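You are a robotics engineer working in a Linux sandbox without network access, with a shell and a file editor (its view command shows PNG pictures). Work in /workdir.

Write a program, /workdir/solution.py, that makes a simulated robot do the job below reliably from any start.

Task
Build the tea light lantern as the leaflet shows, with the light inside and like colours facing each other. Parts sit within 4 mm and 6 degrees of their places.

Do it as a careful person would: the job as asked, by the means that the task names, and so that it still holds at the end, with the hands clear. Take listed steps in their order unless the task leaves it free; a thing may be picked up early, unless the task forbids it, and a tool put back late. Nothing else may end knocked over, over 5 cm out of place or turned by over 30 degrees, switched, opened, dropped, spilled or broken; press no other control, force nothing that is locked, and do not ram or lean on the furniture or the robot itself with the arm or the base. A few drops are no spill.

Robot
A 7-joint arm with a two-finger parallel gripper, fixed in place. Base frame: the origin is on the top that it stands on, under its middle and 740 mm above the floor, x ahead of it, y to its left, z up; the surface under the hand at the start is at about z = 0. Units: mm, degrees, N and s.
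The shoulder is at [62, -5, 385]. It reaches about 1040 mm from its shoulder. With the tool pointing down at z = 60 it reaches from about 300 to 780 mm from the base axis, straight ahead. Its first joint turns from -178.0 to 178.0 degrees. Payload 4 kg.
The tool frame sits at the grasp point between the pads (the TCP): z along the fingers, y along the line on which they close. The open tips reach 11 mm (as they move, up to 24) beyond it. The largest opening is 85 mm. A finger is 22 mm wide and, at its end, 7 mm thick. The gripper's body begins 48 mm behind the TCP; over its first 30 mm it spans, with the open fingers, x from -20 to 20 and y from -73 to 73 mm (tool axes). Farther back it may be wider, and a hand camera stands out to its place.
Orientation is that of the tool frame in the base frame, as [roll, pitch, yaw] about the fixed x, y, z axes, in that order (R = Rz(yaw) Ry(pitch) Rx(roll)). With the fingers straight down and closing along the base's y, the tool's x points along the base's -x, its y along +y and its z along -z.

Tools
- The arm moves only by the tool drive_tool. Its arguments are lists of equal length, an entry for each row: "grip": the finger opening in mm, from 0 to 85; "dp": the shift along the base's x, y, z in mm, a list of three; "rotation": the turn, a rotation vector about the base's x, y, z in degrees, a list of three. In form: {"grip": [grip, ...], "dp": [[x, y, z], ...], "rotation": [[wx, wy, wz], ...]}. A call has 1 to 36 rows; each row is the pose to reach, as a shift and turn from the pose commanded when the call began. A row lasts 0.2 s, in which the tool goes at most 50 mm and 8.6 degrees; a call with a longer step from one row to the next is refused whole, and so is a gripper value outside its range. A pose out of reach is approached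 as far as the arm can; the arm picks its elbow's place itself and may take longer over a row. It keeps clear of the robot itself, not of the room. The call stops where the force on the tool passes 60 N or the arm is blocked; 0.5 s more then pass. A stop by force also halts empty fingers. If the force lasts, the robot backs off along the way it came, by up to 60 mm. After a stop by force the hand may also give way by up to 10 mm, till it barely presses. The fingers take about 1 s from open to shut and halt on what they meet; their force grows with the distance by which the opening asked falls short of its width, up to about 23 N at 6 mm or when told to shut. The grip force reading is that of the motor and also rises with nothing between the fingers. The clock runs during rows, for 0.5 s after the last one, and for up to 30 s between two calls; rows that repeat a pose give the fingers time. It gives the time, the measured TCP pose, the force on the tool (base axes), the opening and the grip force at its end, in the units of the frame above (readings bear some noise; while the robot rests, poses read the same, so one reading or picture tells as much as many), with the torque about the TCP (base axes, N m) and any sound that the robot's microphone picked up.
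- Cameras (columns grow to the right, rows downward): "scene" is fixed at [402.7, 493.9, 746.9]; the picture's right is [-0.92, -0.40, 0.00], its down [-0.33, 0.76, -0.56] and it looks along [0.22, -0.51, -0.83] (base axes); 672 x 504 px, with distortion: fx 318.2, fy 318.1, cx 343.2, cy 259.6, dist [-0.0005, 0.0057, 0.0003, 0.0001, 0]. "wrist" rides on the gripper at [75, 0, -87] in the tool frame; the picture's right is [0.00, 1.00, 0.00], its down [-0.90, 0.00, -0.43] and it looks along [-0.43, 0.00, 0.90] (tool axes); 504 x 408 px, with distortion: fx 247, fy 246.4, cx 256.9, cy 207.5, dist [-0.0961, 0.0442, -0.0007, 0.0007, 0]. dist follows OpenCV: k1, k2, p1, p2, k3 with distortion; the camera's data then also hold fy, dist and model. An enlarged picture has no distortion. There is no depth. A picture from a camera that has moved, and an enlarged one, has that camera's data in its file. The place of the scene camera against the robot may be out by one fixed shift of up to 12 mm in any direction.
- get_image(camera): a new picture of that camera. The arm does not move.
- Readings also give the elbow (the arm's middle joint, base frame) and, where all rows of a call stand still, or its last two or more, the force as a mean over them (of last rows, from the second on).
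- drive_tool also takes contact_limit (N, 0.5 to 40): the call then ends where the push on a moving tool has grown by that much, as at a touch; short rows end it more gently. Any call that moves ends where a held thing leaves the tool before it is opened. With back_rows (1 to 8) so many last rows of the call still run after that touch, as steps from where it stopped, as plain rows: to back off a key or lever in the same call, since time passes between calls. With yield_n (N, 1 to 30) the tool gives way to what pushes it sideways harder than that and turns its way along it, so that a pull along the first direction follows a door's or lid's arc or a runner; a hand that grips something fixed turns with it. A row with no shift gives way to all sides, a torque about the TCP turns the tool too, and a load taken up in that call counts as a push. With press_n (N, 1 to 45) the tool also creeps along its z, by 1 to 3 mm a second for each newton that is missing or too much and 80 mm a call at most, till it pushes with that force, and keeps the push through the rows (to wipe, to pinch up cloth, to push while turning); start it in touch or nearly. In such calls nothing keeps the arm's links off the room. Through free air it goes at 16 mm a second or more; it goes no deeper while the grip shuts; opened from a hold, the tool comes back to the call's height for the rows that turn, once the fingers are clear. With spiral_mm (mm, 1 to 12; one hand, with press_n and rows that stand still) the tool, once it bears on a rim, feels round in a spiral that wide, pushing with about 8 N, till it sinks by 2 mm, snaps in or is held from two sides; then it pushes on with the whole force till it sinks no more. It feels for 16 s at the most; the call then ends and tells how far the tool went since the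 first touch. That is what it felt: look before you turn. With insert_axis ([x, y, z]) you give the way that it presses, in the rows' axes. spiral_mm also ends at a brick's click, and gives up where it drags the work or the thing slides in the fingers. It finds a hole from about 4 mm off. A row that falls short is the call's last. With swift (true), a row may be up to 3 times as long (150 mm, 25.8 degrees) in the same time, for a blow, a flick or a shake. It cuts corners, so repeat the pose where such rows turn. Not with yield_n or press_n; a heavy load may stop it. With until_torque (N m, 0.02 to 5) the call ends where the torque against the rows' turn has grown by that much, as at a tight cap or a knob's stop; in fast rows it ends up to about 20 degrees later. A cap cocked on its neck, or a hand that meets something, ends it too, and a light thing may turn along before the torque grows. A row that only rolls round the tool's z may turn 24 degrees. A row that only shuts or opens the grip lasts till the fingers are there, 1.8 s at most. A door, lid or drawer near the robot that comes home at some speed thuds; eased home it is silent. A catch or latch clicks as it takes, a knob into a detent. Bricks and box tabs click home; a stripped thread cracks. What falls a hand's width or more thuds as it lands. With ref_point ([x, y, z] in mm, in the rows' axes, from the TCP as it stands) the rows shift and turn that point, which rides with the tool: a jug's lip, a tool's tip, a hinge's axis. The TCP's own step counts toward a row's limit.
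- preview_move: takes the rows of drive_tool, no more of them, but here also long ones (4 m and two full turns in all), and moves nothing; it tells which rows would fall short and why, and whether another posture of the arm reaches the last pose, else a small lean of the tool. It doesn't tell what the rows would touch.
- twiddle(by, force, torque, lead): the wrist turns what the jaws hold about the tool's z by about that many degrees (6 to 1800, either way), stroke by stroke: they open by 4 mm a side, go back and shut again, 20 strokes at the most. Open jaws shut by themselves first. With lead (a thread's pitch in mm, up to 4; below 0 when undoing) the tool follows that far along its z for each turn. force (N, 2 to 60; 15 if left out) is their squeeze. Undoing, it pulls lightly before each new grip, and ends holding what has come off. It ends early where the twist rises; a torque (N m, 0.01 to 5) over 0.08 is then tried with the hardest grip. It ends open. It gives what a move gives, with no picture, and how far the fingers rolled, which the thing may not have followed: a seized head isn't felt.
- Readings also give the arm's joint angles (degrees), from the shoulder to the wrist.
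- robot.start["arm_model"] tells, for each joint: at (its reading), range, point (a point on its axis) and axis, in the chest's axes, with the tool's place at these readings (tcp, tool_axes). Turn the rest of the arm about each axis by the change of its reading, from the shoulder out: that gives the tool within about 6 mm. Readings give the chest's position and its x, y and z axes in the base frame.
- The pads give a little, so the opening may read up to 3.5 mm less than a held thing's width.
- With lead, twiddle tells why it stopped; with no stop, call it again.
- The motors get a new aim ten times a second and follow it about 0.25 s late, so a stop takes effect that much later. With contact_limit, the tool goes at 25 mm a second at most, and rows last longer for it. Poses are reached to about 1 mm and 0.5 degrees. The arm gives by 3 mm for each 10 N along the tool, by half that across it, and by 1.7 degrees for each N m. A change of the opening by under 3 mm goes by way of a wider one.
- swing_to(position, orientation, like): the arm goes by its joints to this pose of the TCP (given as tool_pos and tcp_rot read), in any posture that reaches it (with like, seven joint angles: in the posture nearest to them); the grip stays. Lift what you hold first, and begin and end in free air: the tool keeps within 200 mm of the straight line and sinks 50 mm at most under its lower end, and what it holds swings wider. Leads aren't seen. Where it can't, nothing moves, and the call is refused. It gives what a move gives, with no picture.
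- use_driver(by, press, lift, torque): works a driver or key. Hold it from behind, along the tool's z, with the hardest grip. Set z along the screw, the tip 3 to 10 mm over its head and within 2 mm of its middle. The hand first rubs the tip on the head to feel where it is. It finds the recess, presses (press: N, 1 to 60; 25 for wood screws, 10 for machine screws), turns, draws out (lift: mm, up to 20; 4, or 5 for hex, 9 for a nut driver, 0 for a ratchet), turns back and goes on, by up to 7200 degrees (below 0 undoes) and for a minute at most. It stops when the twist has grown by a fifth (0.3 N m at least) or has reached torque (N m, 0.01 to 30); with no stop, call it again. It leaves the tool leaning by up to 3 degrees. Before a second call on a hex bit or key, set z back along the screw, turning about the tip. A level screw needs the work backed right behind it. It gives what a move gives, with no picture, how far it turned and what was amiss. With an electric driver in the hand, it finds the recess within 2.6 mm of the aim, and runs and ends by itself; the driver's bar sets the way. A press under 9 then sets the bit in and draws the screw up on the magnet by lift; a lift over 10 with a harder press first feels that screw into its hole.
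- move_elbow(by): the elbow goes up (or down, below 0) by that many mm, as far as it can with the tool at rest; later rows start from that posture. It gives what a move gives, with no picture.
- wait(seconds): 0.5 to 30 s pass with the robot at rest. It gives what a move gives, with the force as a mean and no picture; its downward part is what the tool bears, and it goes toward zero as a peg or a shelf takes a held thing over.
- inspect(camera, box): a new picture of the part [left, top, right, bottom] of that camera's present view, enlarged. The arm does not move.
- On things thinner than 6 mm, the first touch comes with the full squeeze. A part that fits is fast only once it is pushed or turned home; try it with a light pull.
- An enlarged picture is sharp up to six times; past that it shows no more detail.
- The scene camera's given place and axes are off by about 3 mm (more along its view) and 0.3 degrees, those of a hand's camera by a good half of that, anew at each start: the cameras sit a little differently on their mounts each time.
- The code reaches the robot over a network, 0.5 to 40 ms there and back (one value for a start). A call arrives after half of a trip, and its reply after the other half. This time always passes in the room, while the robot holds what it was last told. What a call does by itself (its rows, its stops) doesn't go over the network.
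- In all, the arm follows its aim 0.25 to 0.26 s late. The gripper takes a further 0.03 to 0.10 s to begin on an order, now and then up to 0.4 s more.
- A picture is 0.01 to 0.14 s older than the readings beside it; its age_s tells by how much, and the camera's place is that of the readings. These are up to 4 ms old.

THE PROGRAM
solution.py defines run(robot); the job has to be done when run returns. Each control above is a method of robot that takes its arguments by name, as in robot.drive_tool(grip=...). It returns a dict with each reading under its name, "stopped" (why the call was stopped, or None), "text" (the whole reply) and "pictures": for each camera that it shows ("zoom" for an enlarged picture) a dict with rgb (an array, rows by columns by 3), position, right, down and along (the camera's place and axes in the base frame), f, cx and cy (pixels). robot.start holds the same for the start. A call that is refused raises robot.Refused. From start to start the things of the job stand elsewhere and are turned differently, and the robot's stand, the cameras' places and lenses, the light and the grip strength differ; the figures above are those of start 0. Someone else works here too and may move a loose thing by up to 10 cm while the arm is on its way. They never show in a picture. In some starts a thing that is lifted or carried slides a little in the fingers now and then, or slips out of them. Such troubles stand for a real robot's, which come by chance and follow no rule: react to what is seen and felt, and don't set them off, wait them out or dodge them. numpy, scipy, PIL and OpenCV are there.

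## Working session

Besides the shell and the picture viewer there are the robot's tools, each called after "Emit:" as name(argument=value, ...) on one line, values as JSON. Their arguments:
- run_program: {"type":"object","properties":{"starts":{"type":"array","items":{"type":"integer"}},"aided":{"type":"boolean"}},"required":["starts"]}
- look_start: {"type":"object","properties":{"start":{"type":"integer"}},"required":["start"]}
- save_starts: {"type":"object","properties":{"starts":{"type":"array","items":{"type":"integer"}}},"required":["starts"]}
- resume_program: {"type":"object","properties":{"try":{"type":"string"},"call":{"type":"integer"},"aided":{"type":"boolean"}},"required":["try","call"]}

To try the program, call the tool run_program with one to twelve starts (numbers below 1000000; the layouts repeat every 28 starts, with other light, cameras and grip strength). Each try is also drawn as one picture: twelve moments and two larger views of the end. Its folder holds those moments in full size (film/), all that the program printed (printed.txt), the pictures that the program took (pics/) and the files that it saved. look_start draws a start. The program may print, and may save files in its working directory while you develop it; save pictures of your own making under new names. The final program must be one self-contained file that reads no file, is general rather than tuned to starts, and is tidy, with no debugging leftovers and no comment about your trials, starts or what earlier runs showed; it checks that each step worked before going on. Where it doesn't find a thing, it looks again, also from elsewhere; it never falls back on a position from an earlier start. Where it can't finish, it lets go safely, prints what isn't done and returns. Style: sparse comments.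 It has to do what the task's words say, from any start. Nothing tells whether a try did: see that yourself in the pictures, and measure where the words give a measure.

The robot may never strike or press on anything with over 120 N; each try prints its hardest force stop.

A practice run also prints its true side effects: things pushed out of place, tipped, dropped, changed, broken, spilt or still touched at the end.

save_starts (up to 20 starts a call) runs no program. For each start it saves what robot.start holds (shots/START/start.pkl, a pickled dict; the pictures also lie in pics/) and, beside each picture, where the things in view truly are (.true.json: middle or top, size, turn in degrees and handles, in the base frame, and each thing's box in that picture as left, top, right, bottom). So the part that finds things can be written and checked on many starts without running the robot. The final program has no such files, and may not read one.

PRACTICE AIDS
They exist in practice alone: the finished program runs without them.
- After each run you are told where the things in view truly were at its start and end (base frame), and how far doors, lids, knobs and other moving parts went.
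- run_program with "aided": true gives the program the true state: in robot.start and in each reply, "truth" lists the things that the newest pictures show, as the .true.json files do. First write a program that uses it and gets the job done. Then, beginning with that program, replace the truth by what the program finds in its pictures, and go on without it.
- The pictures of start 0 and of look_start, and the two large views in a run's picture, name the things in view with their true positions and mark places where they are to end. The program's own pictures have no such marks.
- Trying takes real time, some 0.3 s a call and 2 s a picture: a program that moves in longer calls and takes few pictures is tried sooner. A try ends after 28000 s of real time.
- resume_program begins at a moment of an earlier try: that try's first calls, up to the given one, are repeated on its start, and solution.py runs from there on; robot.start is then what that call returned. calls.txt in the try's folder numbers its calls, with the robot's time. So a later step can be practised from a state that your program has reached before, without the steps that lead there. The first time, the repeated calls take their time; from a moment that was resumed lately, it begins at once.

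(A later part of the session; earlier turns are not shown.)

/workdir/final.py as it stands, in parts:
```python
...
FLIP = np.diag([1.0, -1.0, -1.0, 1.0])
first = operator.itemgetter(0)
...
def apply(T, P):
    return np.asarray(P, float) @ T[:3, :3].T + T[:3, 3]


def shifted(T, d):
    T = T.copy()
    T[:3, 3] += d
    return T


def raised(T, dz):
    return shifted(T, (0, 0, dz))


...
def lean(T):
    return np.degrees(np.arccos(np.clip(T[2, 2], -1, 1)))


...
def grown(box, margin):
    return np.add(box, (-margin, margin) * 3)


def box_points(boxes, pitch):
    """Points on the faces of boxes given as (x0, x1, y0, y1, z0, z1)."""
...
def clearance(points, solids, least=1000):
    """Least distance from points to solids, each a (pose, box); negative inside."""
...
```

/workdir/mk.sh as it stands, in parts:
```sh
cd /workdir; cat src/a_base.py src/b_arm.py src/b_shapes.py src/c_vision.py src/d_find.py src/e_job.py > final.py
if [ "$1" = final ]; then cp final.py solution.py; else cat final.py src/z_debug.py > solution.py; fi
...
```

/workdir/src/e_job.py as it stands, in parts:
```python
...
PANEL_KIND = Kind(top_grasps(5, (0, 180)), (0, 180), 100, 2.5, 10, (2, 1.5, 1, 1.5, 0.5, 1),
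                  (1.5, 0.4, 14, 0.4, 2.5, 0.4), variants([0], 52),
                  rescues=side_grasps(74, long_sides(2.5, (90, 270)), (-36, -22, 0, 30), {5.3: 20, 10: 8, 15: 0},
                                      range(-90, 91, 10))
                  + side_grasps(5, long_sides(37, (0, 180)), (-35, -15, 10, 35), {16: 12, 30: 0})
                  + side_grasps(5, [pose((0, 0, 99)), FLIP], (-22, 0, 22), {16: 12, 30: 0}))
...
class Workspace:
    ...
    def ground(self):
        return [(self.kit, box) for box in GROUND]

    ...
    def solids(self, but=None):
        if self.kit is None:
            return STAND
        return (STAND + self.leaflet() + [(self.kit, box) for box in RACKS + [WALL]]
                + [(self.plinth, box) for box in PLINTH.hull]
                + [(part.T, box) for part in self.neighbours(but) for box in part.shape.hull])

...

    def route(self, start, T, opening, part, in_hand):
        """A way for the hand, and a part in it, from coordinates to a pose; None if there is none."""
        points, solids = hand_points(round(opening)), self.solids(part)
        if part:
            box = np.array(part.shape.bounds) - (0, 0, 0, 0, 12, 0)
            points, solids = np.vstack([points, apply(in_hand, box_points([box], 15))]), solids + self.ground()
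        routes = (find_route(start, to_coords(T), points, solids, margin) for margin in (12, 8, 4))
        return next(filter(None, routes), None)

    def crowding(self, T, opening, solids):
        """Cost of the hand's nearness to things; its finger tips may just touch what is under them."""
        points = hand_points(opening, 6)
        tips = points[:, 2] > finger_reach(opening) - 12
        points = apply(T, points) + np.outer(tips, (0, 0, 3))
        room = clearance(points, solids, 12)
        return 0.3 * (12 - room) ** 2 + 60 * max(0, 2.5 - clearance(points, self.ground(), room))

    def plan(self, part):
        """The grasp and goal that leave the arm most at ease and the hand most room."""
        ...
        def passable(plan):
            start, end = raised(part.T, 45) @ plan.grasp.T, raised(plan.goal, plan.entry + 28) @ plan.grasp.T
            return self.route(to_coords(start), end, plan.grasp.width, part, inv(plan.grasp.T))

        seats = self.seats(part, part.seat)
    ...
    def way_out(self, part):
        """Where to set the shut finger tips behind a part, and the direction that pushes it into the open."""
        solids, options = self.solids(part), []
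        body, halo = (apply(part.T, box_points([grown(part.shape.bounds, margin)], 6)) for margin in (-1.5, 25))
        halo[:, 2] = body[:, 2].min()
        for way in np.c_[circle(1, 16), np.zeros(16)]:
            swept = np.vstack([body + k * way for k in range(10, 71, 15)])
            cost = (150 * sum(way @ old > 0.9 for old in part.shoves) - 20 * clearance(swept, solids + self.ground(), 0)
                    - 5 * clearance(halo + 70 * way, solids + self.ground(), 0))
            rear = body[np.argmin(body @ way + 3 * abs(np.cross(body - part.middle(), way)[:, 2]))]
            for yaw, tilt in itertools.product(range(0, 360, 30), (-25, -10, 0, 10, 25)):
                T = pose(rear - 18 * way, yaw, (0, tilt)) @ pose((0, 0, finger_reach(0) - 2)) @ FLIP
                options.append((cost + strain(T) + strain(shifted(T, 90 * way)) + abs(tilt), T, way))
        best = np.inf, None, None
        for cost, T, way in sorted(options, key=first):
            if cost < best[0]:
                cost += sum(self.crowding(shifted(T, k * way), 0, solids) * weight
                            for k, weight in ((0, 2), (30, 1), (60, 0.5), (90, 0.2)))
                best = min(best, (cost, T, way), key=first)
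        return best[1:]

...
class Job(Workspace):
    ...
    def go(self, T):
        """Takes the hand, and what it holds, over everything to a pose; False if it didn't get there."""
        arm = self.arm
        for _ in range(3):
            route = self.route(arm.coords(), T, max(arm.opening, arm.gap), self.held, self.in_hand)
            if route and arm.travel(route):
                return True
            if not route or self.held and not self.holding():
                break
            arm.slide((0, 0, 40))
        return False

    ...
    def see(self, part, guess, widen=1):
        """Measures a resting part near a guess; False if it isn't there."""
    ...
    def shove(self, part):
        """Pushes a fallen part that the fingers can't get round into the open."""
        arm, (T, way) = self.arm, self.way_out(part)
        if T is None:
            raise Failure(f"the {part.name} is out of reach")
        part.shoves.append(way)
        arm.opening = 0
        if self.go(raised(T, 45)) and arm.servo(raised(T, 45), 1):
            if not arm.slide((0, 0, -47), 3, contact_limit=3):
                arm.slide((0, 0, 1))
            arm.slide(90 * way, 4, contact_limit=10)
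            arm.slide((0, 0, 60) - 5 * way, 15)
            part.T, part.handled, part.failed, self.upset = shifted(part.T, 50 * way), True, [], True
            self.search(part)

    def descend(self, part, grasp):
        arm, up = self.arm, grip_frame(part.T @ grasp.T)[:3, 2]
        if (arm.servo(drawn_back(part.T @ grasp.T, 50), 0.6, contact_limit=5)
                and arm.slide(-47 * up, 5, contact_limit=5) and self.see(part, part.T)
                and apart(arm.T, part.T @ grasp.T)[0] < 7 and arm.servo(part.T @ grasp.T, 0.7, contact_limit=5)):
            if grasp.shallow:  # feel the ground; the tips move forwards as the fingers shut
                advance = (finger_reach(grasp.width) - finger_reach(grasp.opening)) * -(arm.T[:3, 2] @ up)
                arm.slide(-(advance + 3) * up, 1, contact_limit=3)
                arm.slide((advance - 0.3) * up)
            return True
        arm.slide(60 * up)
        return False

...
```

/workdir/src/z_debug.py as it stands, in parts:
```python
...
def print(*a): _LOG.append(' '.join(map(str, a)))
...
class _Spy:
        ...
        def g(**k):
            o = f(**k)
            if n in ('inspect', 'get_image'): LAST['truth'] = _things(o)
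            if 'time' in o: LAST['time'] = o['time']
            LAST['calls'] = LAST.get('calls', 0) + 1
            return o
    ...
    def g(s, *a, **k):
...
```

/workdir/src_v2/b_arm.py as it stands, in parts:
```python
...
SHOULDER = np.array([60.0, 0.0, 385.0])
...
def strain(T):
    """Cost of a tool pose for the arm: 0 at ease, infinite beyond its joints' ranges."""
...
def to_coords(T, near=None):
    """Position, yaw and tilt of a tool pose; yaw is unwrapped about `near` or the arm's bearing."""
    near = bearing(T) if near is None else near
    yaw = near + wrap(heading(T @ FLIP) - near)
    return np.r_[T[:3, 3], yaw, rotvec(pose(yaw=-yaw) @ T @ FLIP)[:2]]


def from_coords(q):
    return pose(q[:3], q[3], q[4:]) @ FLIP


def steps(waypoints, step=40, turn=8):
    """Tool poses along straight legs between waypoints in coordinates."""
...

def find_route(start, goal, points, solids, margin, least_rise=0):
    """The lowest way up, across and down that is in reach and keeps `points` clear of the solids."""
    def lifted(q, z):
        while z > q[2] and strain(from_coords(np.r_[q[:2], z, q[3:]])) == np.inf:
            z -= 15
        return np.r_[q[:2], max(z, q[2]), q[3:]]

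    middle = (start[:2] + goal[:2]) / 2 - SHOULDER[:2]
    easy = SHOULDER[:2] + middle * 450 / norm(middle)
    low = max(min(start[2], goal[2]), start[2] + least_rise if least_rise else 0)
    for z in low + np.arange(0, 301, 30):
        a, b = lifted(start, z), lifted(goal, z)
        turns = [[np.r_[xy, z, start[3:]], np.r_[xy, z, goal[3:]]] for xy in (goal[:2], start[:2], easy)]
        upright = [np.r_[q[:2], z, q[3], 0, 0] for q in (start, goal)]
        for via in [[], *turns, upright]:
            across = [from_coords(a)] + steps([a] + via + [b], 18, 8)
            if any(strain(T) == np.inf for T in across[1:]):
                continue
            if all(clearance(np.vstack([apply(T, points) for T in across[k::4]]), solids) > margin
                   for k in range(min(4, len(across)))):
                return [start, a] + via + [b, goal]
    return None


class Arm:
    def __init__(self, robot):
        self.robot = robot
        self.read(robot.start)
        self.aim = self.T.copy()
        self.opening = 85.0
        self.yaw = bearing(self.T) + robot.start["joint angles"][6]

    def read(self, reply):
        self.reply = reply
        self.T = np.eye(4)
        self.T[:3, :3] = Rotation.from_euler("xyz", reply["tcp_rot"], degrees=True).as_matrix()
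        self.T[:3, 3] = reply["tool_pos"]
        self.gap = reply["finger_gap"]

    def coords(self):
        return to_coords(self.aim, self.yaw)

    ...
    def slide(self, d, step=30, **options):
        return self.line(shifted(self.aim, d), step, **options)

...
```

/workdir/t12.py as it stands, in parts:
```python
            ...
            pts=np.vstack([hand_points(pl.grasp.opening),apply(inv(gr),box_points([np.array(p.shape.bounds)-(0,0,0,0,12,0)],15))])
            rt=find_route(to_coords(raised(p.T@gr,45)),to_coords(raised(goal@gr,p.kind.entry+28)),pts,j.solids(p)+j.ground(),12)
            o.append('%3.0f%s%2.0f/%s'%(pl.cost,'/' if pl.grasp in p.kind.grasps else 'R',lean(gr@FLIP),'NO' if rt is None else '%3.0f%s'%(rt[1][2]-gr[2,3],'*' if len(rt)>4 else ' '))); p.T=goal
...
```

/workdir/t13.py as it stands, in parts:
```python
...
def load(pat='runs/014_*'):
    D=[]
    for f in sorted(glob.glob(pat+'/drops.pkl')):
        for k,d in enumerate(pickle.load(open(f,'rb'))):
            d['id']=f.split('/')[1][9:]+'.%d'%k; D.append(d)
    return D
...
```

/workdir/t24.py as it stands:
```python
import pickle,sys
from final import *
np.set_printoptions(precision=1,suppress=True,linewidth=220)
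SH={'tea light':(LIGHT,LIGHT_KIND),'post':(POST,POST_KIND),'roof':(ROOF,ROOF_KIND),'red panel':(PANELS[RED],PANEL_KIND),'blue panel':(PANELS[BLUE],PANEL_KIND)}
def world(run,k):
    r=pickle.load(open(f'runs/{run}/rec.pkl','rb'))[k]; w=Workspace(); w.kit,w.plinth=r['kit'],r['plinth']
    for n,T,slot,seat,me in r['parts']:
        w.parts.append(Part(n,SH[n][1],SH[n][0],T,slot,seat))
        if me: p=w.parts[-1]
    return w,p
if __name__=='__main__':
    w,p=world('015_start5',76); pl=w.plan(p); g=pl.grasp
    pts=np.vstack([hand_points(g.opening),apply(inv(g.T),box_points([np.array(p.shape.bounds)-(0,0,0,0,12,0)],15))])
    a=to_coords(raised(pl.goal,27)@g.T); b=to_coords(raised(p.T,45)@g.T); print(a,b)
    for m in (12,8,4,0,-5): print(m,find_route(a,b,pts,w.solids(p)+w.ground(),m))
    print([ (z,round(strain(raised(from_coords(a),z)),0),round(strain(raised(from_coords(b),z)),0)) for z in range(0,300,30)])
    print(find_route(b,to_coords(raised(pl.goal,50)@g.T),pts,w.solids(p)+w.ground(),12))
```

View /workdir/v/a.png

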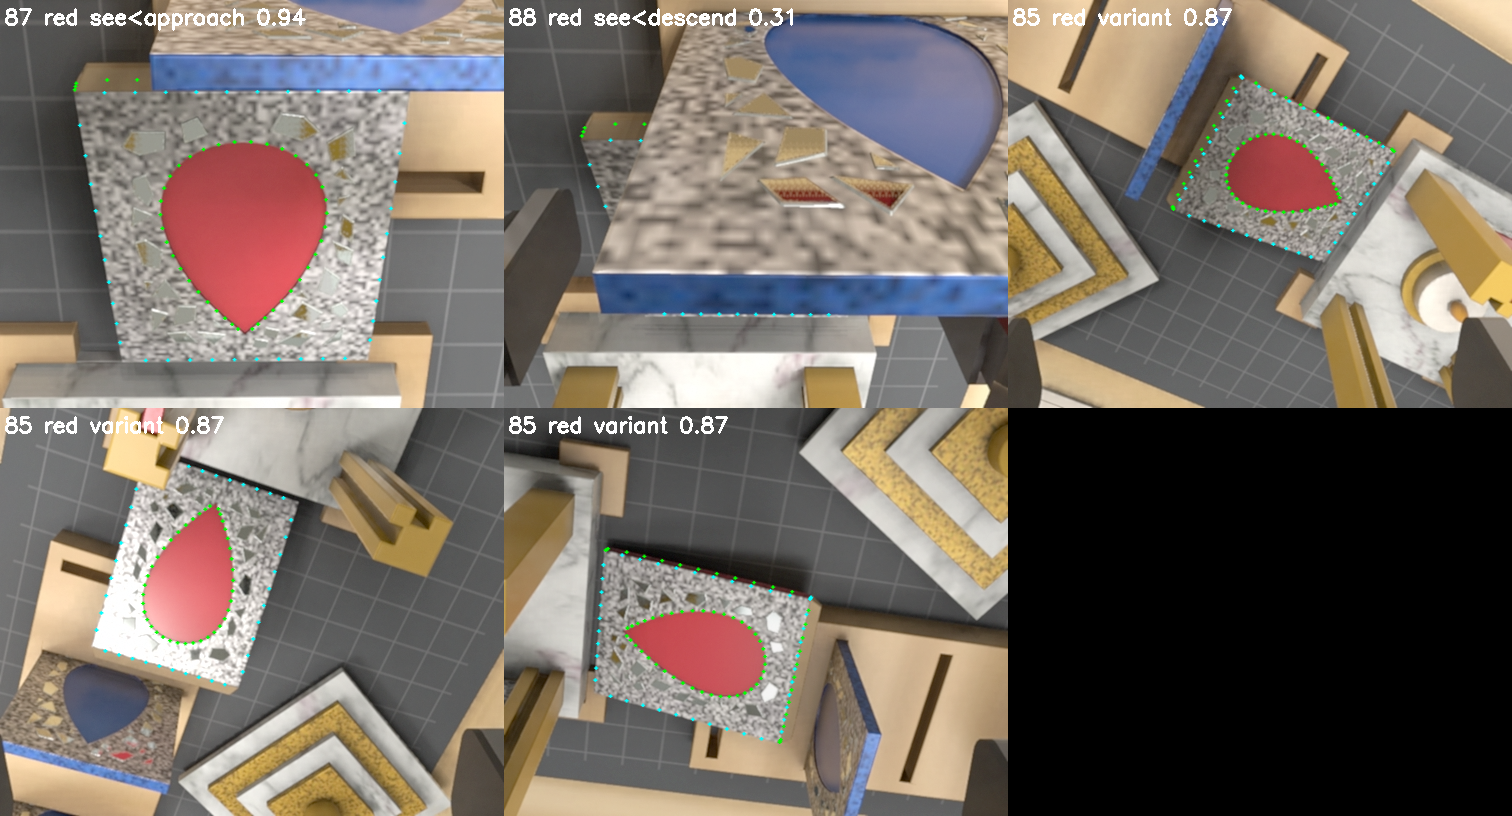

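```bash
cd /workdir; python - <<'E'
p='src/b_arm.py'; s=open(p).read()
def rep(a,b):
    global s
    assert s.count(a)==1,(s.count(a),a)
    s=s.replace(a,b)
a=s.index('def find_route'); b=s.index('class Arm:')
s=s[:a]+'''def lifted(q, z):
    """Coordinates raised towards a height, as far as they stay in reach."""
    while z > q[2] and strain(from_coords(np.r_[q[:2], z, q[3:]])) == np.inf:
        z -= 15
    return np.r_[q[:2], max(z, q[2]), q[3:]]


def plain_ways(start, goal):
    """Waypoints up, across and down, the lowest first."""
    middle = (start[:2] + goal[:2]) / 2 - SHOULDER[:2]
    easy = SHOULDER[:2] + middle * 450 / norm(middle)
    for z in min(start[2], goal[2]) + np.arange(0, 301, 30):
        turns = [[np.r_[xy, z, start[3:]], np.r_[xy, z, goal[3:]]] for xy in (goal[:2], start[:2], easy)]
        upright = [np.r_[q[:2], z, q[3], 0, 0] for q in (start, goal)]
        for via in [[], *turns, upright]:
            yield [start, lifted(start, z), *via, lifted(goal, z), goal]


def detours(start, goal):
    """Waypoints that leave and enter cramped places sideways."""
    dice = np.random.default_rng(0)
    for _ in range(600):
        a, b = (lifted(q, q[2] + dice.uniform(0, 250)) for q in (start, goal))
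        via = [np.r_[q[:2], 270, q[3], 0, 0] + dice.normal(0, (70, 70, 30, 25, 8, 8)) for q in (start, goal)]
        yield [start, a, *via, b, goal]


def is_clear(way, points, solids, margin):
    """Whether a way is in reach and, between its first and last leg, keeps `points` off the solids."""
    poses = [from_coords(way[1])] + steps(way[1:-1], 18, 8)
    return (all(strain(T) < np.inf for T in poses[1:])
            and all(clearance(np.vstack([apply(T, points) for T in poses[k::4]]), solids, margin + 1) > margin
                    for k in range(min(4, len(poses)))))


'''+s[b:]
open(p,'w').write(s)
p='src/e_job.py'; s=open(p).read()
rep('''    def route(self, start, T, opening, part, in_hand):
        """A way for the hand, and a part in it, from coordinates to a pose; None if there is none."""''','''    def route(self, ways, opening, part, in_hand, margin):
        """The first of some ways that is clear for the hand and the part in it, if any."""''')
rep('''        routes = (find_route(start, to_coords(T), points, solids, margin) for margin in (12, 8, 4))
        return next(filter(None, routes), None)
''','''        return next((way for way in ways if is_clear(way, points, solids, margin)), None)
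''')
rep('''            start, end = raised(part.T, 45) @ plan.grasp.T, raised(plan.goal, plan.entry + 28) @ plan.grasp.T
            return self.route(to_coords(start), end, plan.grasp.width, part, inv(plan.grasp.T))
''','''            ends = [to_coords(T @ plan.grasp.T) for T in (raised(part.T, 45), raised(plan.goal, plan.entry + 28))]
            return self.route(plain_ways(*ends), plan.grasp.width, part, inv(plan.grasp.T), 8)
''')
rep('''            route = self.route(arm.coords(), T, max(arm.opening, arm.gap), self.held, self.in_hand)
''','''            load = max(arm.opening, arm.gap), self.held, self.in_hand
            routes = (self.route(ways(arm.coords(), to_coords(T)), *load, margin)
                      for ways, margin in ((plain_ways, 12), (plain_ways, 8), (detours, 8), (plain_ways, 4)))
            route = next(filter(None, routes), None)
''')
rep('''        body, halo = (apply(part.T, box_points([grown(part.shape.bounds, margin)], 6)) for margin in (-1.5, 25))
        halo[:, 2] = body[:, 2].min()
''','''        body = apply(part.T, box_points([grown(part.shape.bounds, -1.5)], 6))
        low = np.r_[part.middle()[:2], min(body[:, 2].min(), 12)]
        around = solids + [(T, box) for T, box in self.ground() if box[5] > low[2] + 2]
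''')
rep('''            cost = (150 * sum(way @ old > 0.9 for old in part.shoves) - 20 * clearance(swept, solids + self.ground(), 0)
                    - 5 * clearance(halo + 70 * way, solids + self.ground(), 0))
''','''            cost = (150 * sum(way @ old > 0.9 for old in part.shoves) - 20 * clearance(swept, around, 0)
                    + 3 * (80 - clearance(np.array([low + 70 * way]), around, 80)))
''')
rep("arm.slide(90 * way, 4, contact_limit=10)","arm.slide(90 * way, 3, contact_limit=4)")
rep('''                and arm.slide(-47 * up, 5, contact_limit=5) and self.see(part, part.T)
''','''                and arm.slide(-47 * up, 5, contact_limit=5) and (self.see(part, part.T) or grasp in part.kind.rescues)
''')
open(p,'w').write(s)
E
sed -i 's/rt=find_route(to_coords(raised(p.T@gr,45)),to_coords(raised(goal@gr,p.kind.entry+28)),pts,j.solids(p)+j.ground(),12)/rt=j.route(plain_ways(to_coords(raised(p.T@gr,45)),to_coords(raised(goal@gr,p.kind.entry+28))),pl.grasp.width,p,inv(gr),12)/' t12.py
sh mk.sh; export OMP_NUM_THREADS=1 OPENBLAS_NUM_THREADS=1; cat > t32.py <<'E'
from t24 import *
import time
w,p=world('021_start43',50); pl=w.plan(p); g=pl.grasp; print(pl.cost,to_coords(p.T@g.T))
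t0=time.time()
a=np.array([329.67,97.37,108.2,-159.1,-4,1.4]); b=to_coords(raised(pl.goal,28)@g.T)
for ways in (plain_ways,detours):
    print(np.array(w.route(ways(a,b),85,None,None,8)),time.time()-t0)
    print(np.array(w.route(ways(a-[0,0,30,0,0,0],b),74,p,inv(raised(from_coords(a),-80))@p.T,8)),time.time()-t0)
for run in ('021_start43','021_start36','018_start8','018_start23','018_start15'):
    R=pickle.load(open(f'runs/{run}/rec.pkl','rb')); ks=[k for k,r in enumerate(R) if r['tag']=='plan']; old=None
    for k in ks:
        w,p=world(run,k)
        if lean(p.T)>45 and p.kind is PANEL_KIND and (old is None or norm(old-p.middle())>15):
            old=p.middle(); t0=time.time(); T,way=w.way_out(p)
            print(run,k,apply(inv(w.kit),p.middle()),'way',w.kit[:3,:3].T@way,'lean %.0f'%lean(T@FLIP),[round(w.crowding(shifted(T,k*way),0,w.solids(p))) for k in (0,30,60,90)],'%.0fs'%(time.time()-t0))
E
python t32.py
```

```text
1596 solution.py
284.11720873572114 [ 326.9   98.6   32.6 -159.1   -4.     1.4]
[[ 329.7   97.4  108.2 -159.1   -4.     1.4]
 [ 329.7   97.4  108.2 -159.1   -4.     1.4]
 [ 684.4   88.3   51.9   53.6    0.    10. ]
 [ 684.4   88.3   51.9   53.6    0.    10. ]] 0.017420530319213867
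[[ 329.7   97.4   78.2 -159.1   -4.     1.4]
 [ 329.7   97.4  141.9 -159.1   -4.     1.4]
 [ 684.4   88.3  231.9   53.6    0.    10. ]
 [ 684.4   88.3   51.9   53.6    0.    10. ]] 0.3122122287750244
[[ 329.7   97.4  108.2 -159.1   -4.     1.4]
 [ 329.7   97.4  140.6 -159.1   -4.     1.4]
 [ 291.6   75.2  282.3 -133.    -1.    10.9]
 [ 637.8  112.9  297.1   56.    -5.9   -7.4]
 [ 684.4   88.3   95.8   53.6    0.    10. ]
 [ 684.4   88.3   51.9   53.6    0.    10. ]] 0.35465455055236816
[[ 329.7   97.4   78.2 -159.1   -4.     1.4]
 [ 329.7   97.4  140.6 -159.1   -4.     1.4]
 [ 291.6   75.2  282.3 -133.    -1.    10.9]
 [ 637.8  112.9  297.1   56.    -5.9   -7.4]
 [ 684.4   88.3   95.8   53.6    0.    10. ]
 [ 684.4   88.3   51.9   53.6    0.    10. ]] 0.4103517532348633
021_start43 50 [-133.   -90.2   20.8] way [ 0.4 -0.9  0. ] lean 10 [1, 0, 0, 0] 1s
021_start43 62 [-170.4  -40.2   24.5] way [ 0.7 -0.7  0. ] lean 0 [14, 20, 213, 237] 1s
021_start43 65 [-133.6  -64.4   21.1] way [0.4 0.9 0. ] lean 10 [5, 0, 11, 24] 2s
021_start43 79 [-132.4  -41.6   18.4] way [0.4 0.9 0. ] lean 10 [2, 3, 228, 583] 3s
021_start36 83 [-101.9   35.4   33.6] way [-0.4 -0.9  0. ] lean 10 [2, 3, 14, 17] 2s
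021_start36 86 [-111.7   11.1   31.1] way [0. 1. 0.] lean 10 [7, 32, 32, 358] 2s
021_start36 104 [-108.9   37.1   30.7] way [0.4 0.9 0. ] lean 0 [7, 7, 109, 120] 3s
018_start8 52 [-164.   -91.3   25.6] way [0.7 0.7 0. ] lean 10 [17, 12, 2, 3] 2s
018_start8 72 [160.4 190.2   2.5] way [-0.  1.  0.] lean 0 [0, 0, 0, 0] 0s
018_start8 102 [-115.2  100.4   20.2] way [-0.  1.  0.] lean 0 [4, 14, 0, 0] 1s
018_start23 53 [40.3 70.6 41.7] way [-0.9  0.4  0. ] lean 10 [0, 8, 23, 21] 3s
018_start23 91 [-113.5  -44.5   27.6] way [-0. -1.  0.] lean 0 [0, 6, 6, 0] 0s
018_start15 79 [-77.5  12.4  32.3] way [ 0. -1.  0.] lean 10 [0, 2, 2, 2] 1s
```

```bash
cd /workdir; ls; wc -l src/*.py; cat mk.sh mkx.sh
```

```text
all.txt
data
dev.py
dimfit.py
final.py
lb.sh
lg.sh
lib0.py
lib1.py
lib2.py
mk.sh
mkx.sh
mont.py
pics
qs.py
runs
rv.py
rv2.py
shots
show.py
solution.py
src
src_v1
src_v2
start0
t1.py
t10.py
t11.py
t12.py
t13.py
t14.py
t15.py
t16.py
t17.py
t18.py
t19.py
t2.py
t20.py
t21.py
t22.py
t23.py
t24.py
t25.py
t26.py
t27.py
t28.py
t29.py
t3.py
t30.py
t31.py
t32.py
t3h.py
t4.py
t5.py
t6.py
t7.py
t8.py
t9.py
t_ba.py
t_geo.py
t_null.py
t_null2.py
tab.py
tools.py
v
  109 src/a_base.py
  227 src/b_arm.py
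  145 src/b_shapes.py
  194 src/c_vision.py
  119 src/d_find.py
  720 src/e_job.py
  117 src/exp1.py
   32 src/exp2.py
   82 src/z_debug.py
 1745 total
cd /workdir; cat src/a_base.py src/b_arm.py src/b_shapes.py src/c_vision.py src/d_find.py src/e_job.py > final.py
if [ "$1" = final ]; then cp final.py solution.py; else cat final.py src/z_debug.py > solution.py; fi
python -c "import solution" && wc -l solution.py
cd /workdir; sh mk.sh; sed "s/^#ODDS/ODDS.update($1); MOST = $2/" src/exp2.py >> solution.py; python -c "import solution"
```

```bash
cd /workdir; cat src/a_base.py src/b_arm.py
```

```text
"""Builds the tea light lantern: light, four posts, red panels, blue panels, roof.

Poses are 4x4 matrices in the base frame (mm, degrees). The kit frame has its origin under the
plinth's middle, x towards the rack of posts and y away from the leaflet.
"""
import functools
import itertools
import operator
from dataclasses import dataclass, field, replace

import cv2
import numpy as np
from numpy.linalg import inv, norm
from scipy.interpolate import CubicSpline
from scipy.spatial.transform import Rotation

# ---------------------------------------------------------------- poses

FLIP = np.diag([1.0, -1.0, -1.0, 1.0])
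first = operator.itemgetter(0)


def pose(p=(0, 0, 0), yaw=0, tilt=(0, 0)):
    return nudge(np.r_[p, 0, 0, yaw]) @ nudge(np.r_[0, 0, 0, tilt, 0])


def nudge(d):
    """Pose(s) from a shift and a rotation vector."""
    d = np.asarray(d, float)
    T = np.tile(np.eye(4), d.shape[:-1] + (1, 1))
    T[..., :3, :3] = Rotation.from_rotvec(np.radians(d[..., 3:])).as_matrix()
    T[..., :3, 3] = d[..., :3]
    return T


def rotvec(R):
    return Rotation.from_matrix(R[:3, :3]).as_rotvec(degrees=True)


def apply(T, P):
    return np.asarray(P, float) @ T[:3, :3].T + T[:3, 3]


def shifted(T, d):
    T = T.copy()
    T[:3, 3] += d
    return T


def raised(T, dz):
    return shifted(T, (0, 0, dz))


def unit(v):
    return v / (norm(v, axis=-1, keepdims=True) + 1e-9)


def wrap(angle):
    return (angle + 180) % 360 - 180


def lean(T):
    return np.degrees(np.arccos(np.clip(T[2, 2], -1, 1)))


def heading(T):
    """Yaw of a pose that is a turn about the vertical followed by a tilt."""
    return np.degrees(np.arctan2(T[1, 0] - T[0, 1], T[0, 0] + T[1, 1]))


def apart(A, B, point=(0, 0, 0)):
    """Distance at a point and angle between two poses."""
    return norm(apply(A, point) - apply(B, point)), norm(rotvec(inv(A) @ B))


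def rigid(A):
    u, _, vt = np.linalg.svd(A)
    return u @ vt


def grown(box, margin):
    return np.add(box, (-margin, margin) * 3)


def box_points(boxes, pitch):
    """Points on the faces of boxes given as (x0, x1, y0, y1, z0, z1)."""
    points = []
    for b in boxes:
        lo, hi = np.array(b[::2], float), np.array(b[1::2], float)
        axes = [np.linspace(a, c, 2 + int((c - a) / pitch)) for a, c in zip(lo, hi)]
        grid = np.stack(np.meshgrid(*axes), -1).reshape(-1, 3)
        points.append(grid[((grid == lo) | (grid == hi)).any(1)])
    return np.vstack(points)


def clearance(points, solids, least=1000):
    """Least distance from points to solids, each a (pose, box); negative inside."""
    for T, b in solids:
        Q = T[:3, :3].T @ points.T - (T[:3, 3] @ T[:3, :3])[:, None]
        out = np.maximum(np.array(b)[::2, None] - Q, Q - np.array(b)[1::2, None])
        out = out[:, out.max(0) < least]
        least = (norm(np.maximum(out, 0), axis=0) + np.minimum(out.max(0), 0)).min(initial=least)
    return least


class Failure(Exception):
    pass


# ---------------------------------------------------------------- the robot

SHOULDER = np.array([60.0, 0.0, 385.0])
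UPPER_ARM, FOREARM, HAND = 420.8, 314.3, 309.5
STAND = [(np.eye(4), b) for b in ((-95, 130, -135, 225, 0, 102), (10, 110, -50, 50, 0, 440),
                                  (-105, -15, 120, 210, 0, 900))]


def finger_reach(gap):
    """How far the finger tips stand out beyond the TCP."""
    return 24 - 57.15 * (0.996 - np.sqrt(1 - (gap / 114.3 - 0.088) ** 2))


def finger_boxes(gap):
    tip, half = finger_reach(gap), gap / 2
    one = [(-11, 11, half, half + 7.5, tip - 38, tip), (-12, 12, half + 5, half + 14, tip - 42, tip - 14),
           (-19, 19, half + 2, half + 30, -55, tip - 40)]
    return one + [(a, b, -d, -c, e, f) for a, b, c, d, e, f in one]


@functools.cache
def hand_points(gap, pitch=17):
    near = finger_boxes(gap) + [(-20, 20, -73, 73, -78, -48), (50, 100, -22, 22, -120, -72),
                                (-70, -35, -22, 22, -130, -75), (-38, 38, -60, 60, -100, -78)]
    far = [(-42, 42, -42, 42, -350, -100), (30, 90, -50, 50, -200, -135)]
    return np.vstack([box_points(near, pitch), box_points(far, 2 * pitch)])


def bearing(T):
    """Direction of the wrist, seen from the shoulder."""
    wrist = T[:3, 3] - HAND * T[:3, 2] - SHOULDER
    return np.degrees(np.arctan2(wrist[1], wrist[0]))


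def top_elbow(T):
    """Wrist and highest elbow for a tool pose, from the shoulder; None if out of reach."""
    wrist = T[:3, 3] - HAND * T[:3, 2] - SHOULDER
    d = norm(wrist)
    if not 252 < d < 727 or np.hypot(*wrist[:2]) < 150:
        return None
    along = wrist / d
    up = np.array([0, 0, 1.0]) - along * along[2]
    a = (d * d + UPPER_ARM ** 2 - FOREARM ** 2) / (2 * d)
    return wrist, along * a + up / norm(up) * np.sqrt(UPPER_ARM ** 2 - a * a)


def elbow_off(T, elbow):
    links = top_elbow(T)
    return np.zeros(3) if links is None else SHOULDER + links[1] - elbow


def strain(T):
    """Cost of a tool pose for the arm: 0 at ease, infinite beyond its joints' ranges."""
    links = top_elbow(T) if T[2, 2] < -0.2 else None
    if links is None:
        return np.inf
    wrist, elbow = links
    x, y, z = (wrist - elbow) / FOREARM
    c, s = wrist[:2] / np.hypot(*wrist[:2])
    R = np.array([(c * z, s * z, -c * x - s * y), (-s, c, 0), (x, y, z)]) @ T[:3, :3]
    droop, bend = np.degrees([np.arcsin(R[0, 2]), np.arccos(min(R[2, 2], 1))])
    twist = abs(wrap(180 - heading(R)) + np.degrees(np.arctan2(R[1, 2], max(R[0, 2], 0.2))))
    if bend > 110 or twist > 160 or droop < -10:  # bent backwards, the wrist would flip over
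        return np.inf
    d = norm(wrist)
    return (0.7 * max(0, d - 700) + 0.5 * max(0, 280 - d) + max(0, bend - 95) + 0.8 * max(0, 10 - droop)
            + 0.3 * max(0, twist - 110) + 0.01 * twist)


def to_coords(T, near=None):
    """Position, yaw and tilt of a tool pose; yaw is unwrapped about `near` or the arm's bearing."""
    near = bearing(T) if near is None else near
    yaw = near + wrap(heading(T @ FLIP) - near)
    return np.r_[T[:3, 3], yaw, rotvec(pose(yaw=-yaw) @ T @ FLIP)[:2]]


def from_coords(q):
    return pose(q[:3], q[3], q[4:]) @ FLIP


def steps(waypoints, step=40, turn=8):
    """Tool poses along straight legs between waypoints in coordinates."""
    poses = []
    for a, b in zip(waypoints, waypoints[1:]):
        n = int(np.ceil(max(norm(b[:3] - a[:3]) / step, norm(b[3:] - a[3:]) / turn) - 1e-6))
        poses += [from_coords(a + (b - a) * (i + 1) / n) for i in range(n)]
    return poses


def lifted(q, z):
    """Coordinates raised towards a height, as far as they stay in reach."""
    while z > q[2] and strain(from_coords(np.r_[q[:2], z, q[3:]])) == np.inf:
        z -= 15
    return np.r_[q[:2], max(z, q[2]), q[3:]]


def plain_ways(start, goal):
    """Waypoints up, across and down, the lowest first."""
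    middle = (start[:2] + goal[:2]) / 2 - SHOULDER[:2]
    easy = SHOULDER[:2] + middle * 450 / norm(middle)
    for z in min(start[2], goal[2]) + np.arange(0, 301, 30):
        turns = [[np.r_[xy, z, start[3:]], np.r_[xy, z, goal[3:]]] for xy in (goal[:2], start[:2], easy)]
        upright = [np.r_[q[:2], z, q[3], 0, 0] for q in (start, goal)]
        for via in [[], *turns, upright]:
            yield [start, lifted(start, z), *via, lifted(goal, z), goal]


def detours(start, goal):
    """Waypoints that leave and enter cramped places sideways."""
    dice = np.random.default_rng(0)
    for _ in range(600):
        a, b = (lifted(q, q[2] + dice.uniform(0, 250)) for q in (start, goal))
        via = [np.r_[q[:2], 270, q[3], 0, 0] + dice.normal(0, (70, 70, 30, 25, 8, 8)) for q in (start, goal)]
        yield [start, a, *via, b, goal]


def is_clear(way, points, solids, margin):
    """Whether a way is in reach and, between its first and last leg, keeps `points` off the solids."""
    poses = [from_coords(way[1])] + steps(way[1:-1], 18, 8)
    return (all(strain(T) < np.inf for T in poses[1:])
            and all(clearance(np.vstack([apply(T, points) for T in poses[k::4]]), solids, margin + 1) > margin
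                    for k in range(min(4, len(poses)))))


class Arm:
    def __init__(self, robot):
        self.robot = robot
        self.read(robot.start)
        self.aim = self.T.copy()
        self.opening = 85.0
        self.yaw = bearing(self.T) + robot.start["joint angles"][6]

    def read(self, reply):
        self.reply = reply
        self.T = np.eye(4)
        self.T[:3, :3] = Rotation.from_euler("xyz", reply["tcp_rot"], degrees=True).as_matrix()
        self.T[:3, 3] = reply["tool_pos"]
        self.gap = reply["finger_gap"]

    def coords(self):
        return to_coords(self.aim, self.yaw)

    def drive(self, poses, **options):
        """Runs through the poses; False if the arm was stopped or fell short."""
        for k in range(0, len(poses), 36):
            rows, begin = poses[k:k + 36], self.aim
            self.read(self.robot.drive_tool(
                grip=[float(self.opening)] * len(rows),
                dp=[(T[:3, 3] - begin[:3, 3]).tolist() for T in rows],
                rotation=[rotvec(T[:3, :3] @ begin[:3, :3].T).tolist() for T in rows], **options))
            short = "out of reach" in self.reply["text"] and norm(self.T[:3, 3] - rows[-1][:3, 3]) > 6
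            done = not (self.reply["stopped"] or short)
            if not done:
                miss = [norm(T[:3, 3] - self.T[:3, 3]) + norm(rotvec(inv(T) @ self.T)) for T in rows]
                rows = rows[:int(np.argmin(miss)) + 1]
            for T in rows:
                self.yaw = to_coords(T, self.yaw)[3]
            self.aim = rows[-1].copy()
            if not done:
                way = self.aim[:3, 3] - begin[:3, 3]
                if "row's line" in (self.reply["stopped"] or "") and norm(way) > 0:
                    self.aim[:3, 3] += way * ((self.T[:3, 3] - self.aim[:3, 3]) @ way) / (way @ way)
                else:
                    self.aim = self.T.copy()
                return False
        return True

    def follow(self, waypoints, step=40, **options):
        poses = steps(waypoints, step) or [self.aim]
        return self.drive(poses + poses[-1:], **options)

    def line(self, T, step=40, **options):
        return self.follow([self.coords(), to_coords(T, self.yaw)], step, **options)

    def slide(self, d, step=30, **options):
        return self.line(shifted(self.aim, d), step, **options)

    def servo(self, T, tolerance, point=(0, 0, 0), **options):
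        """Corrects the aim until `point`, given in the tool frame, reads where T would put it."""
        for _ in range(7):
            at = apply(self.T, point)
            shift, turn = apply(T, point) - at, rotvec(T[:3, :3] @ self.T[:3, :3].T)
            if norm(shift[:2]) < tolerance and abs(shift[2]) < 1.5 and norm(turn) < 0.5:
                break
            gain = 1 if norm(shift) > 3 else 0.6
            move = nudge(np.r_[at + gain * shift, turn * (norm(turn) > 0.25)]) @ pose(-at)
            if not self.line(move @ self.aim, 12, **options):
                return False
        return True

    def grip(self, opening):
        self.opening = opening
        self.drive([self.aim] * 2)

    def foresee(self, joints, T):
        """The joint angles and the elbow after a short move to T, by the least change of the joints."""
        model = self.robot.start["arm_model"]
        for _ in range(3):
            M, points, axes = pose(self.robot.start["chest position"]), [], []
            for point, axis, turn in zip(model["point"], unit(np.array(model["axis"])), joints - model["at"]):
                points.append(apply(M, point))
                axes.append(M[:3, :3] @ axis)
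                M = M @ nudge(np.r_[point, turn * axis]) @ pose(-np.array(point))
            tcp, R = apply(M, model["tcp"]), M[:3, :3] @ np.transpose(model["tool_axes"])
            jacobian = np.c_[np.radians(np.cross(axes, tcp - points)), axes].T
            joints = joints + np.linalg.pinv(jacobian) @ np.r_[T[:3, 3] - tcp, rotvec(T[:3, :3] @ R.T)]
        return joints, points[3]

    def lift_elbow(self):
        """Turning the hand swings the elbow out sideways, where it could meet the room."""
        off = elbow_off(self.T, self.reply["elbow"])
        if norm(off) > 70 and off[2] > 3:
            self.read(self.robot.move_elbow(by=float(off[2] + 10)))

    def travel(self, waypoints):
        """Follows a route, with halts to keep the elbow up; False if the arm was stopped."""
        self.lift_elbow()
        piece, joints = [], np.array(self.reply["joint angles"])
        for T in steps(waypoints) or [self.aim]:
            piece.append(T)
            joints, elbow = self.foresee(joints, T)
            if norm(elbow_off(T, elbow)) > 95 and len(piece) > 1:
                if not self.drive(piece):
                    return False
                self.lift_elbow()
                piece, joints = [], np.array(self.reply["joint angles"])
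        return self.drive(piece + [T])
```

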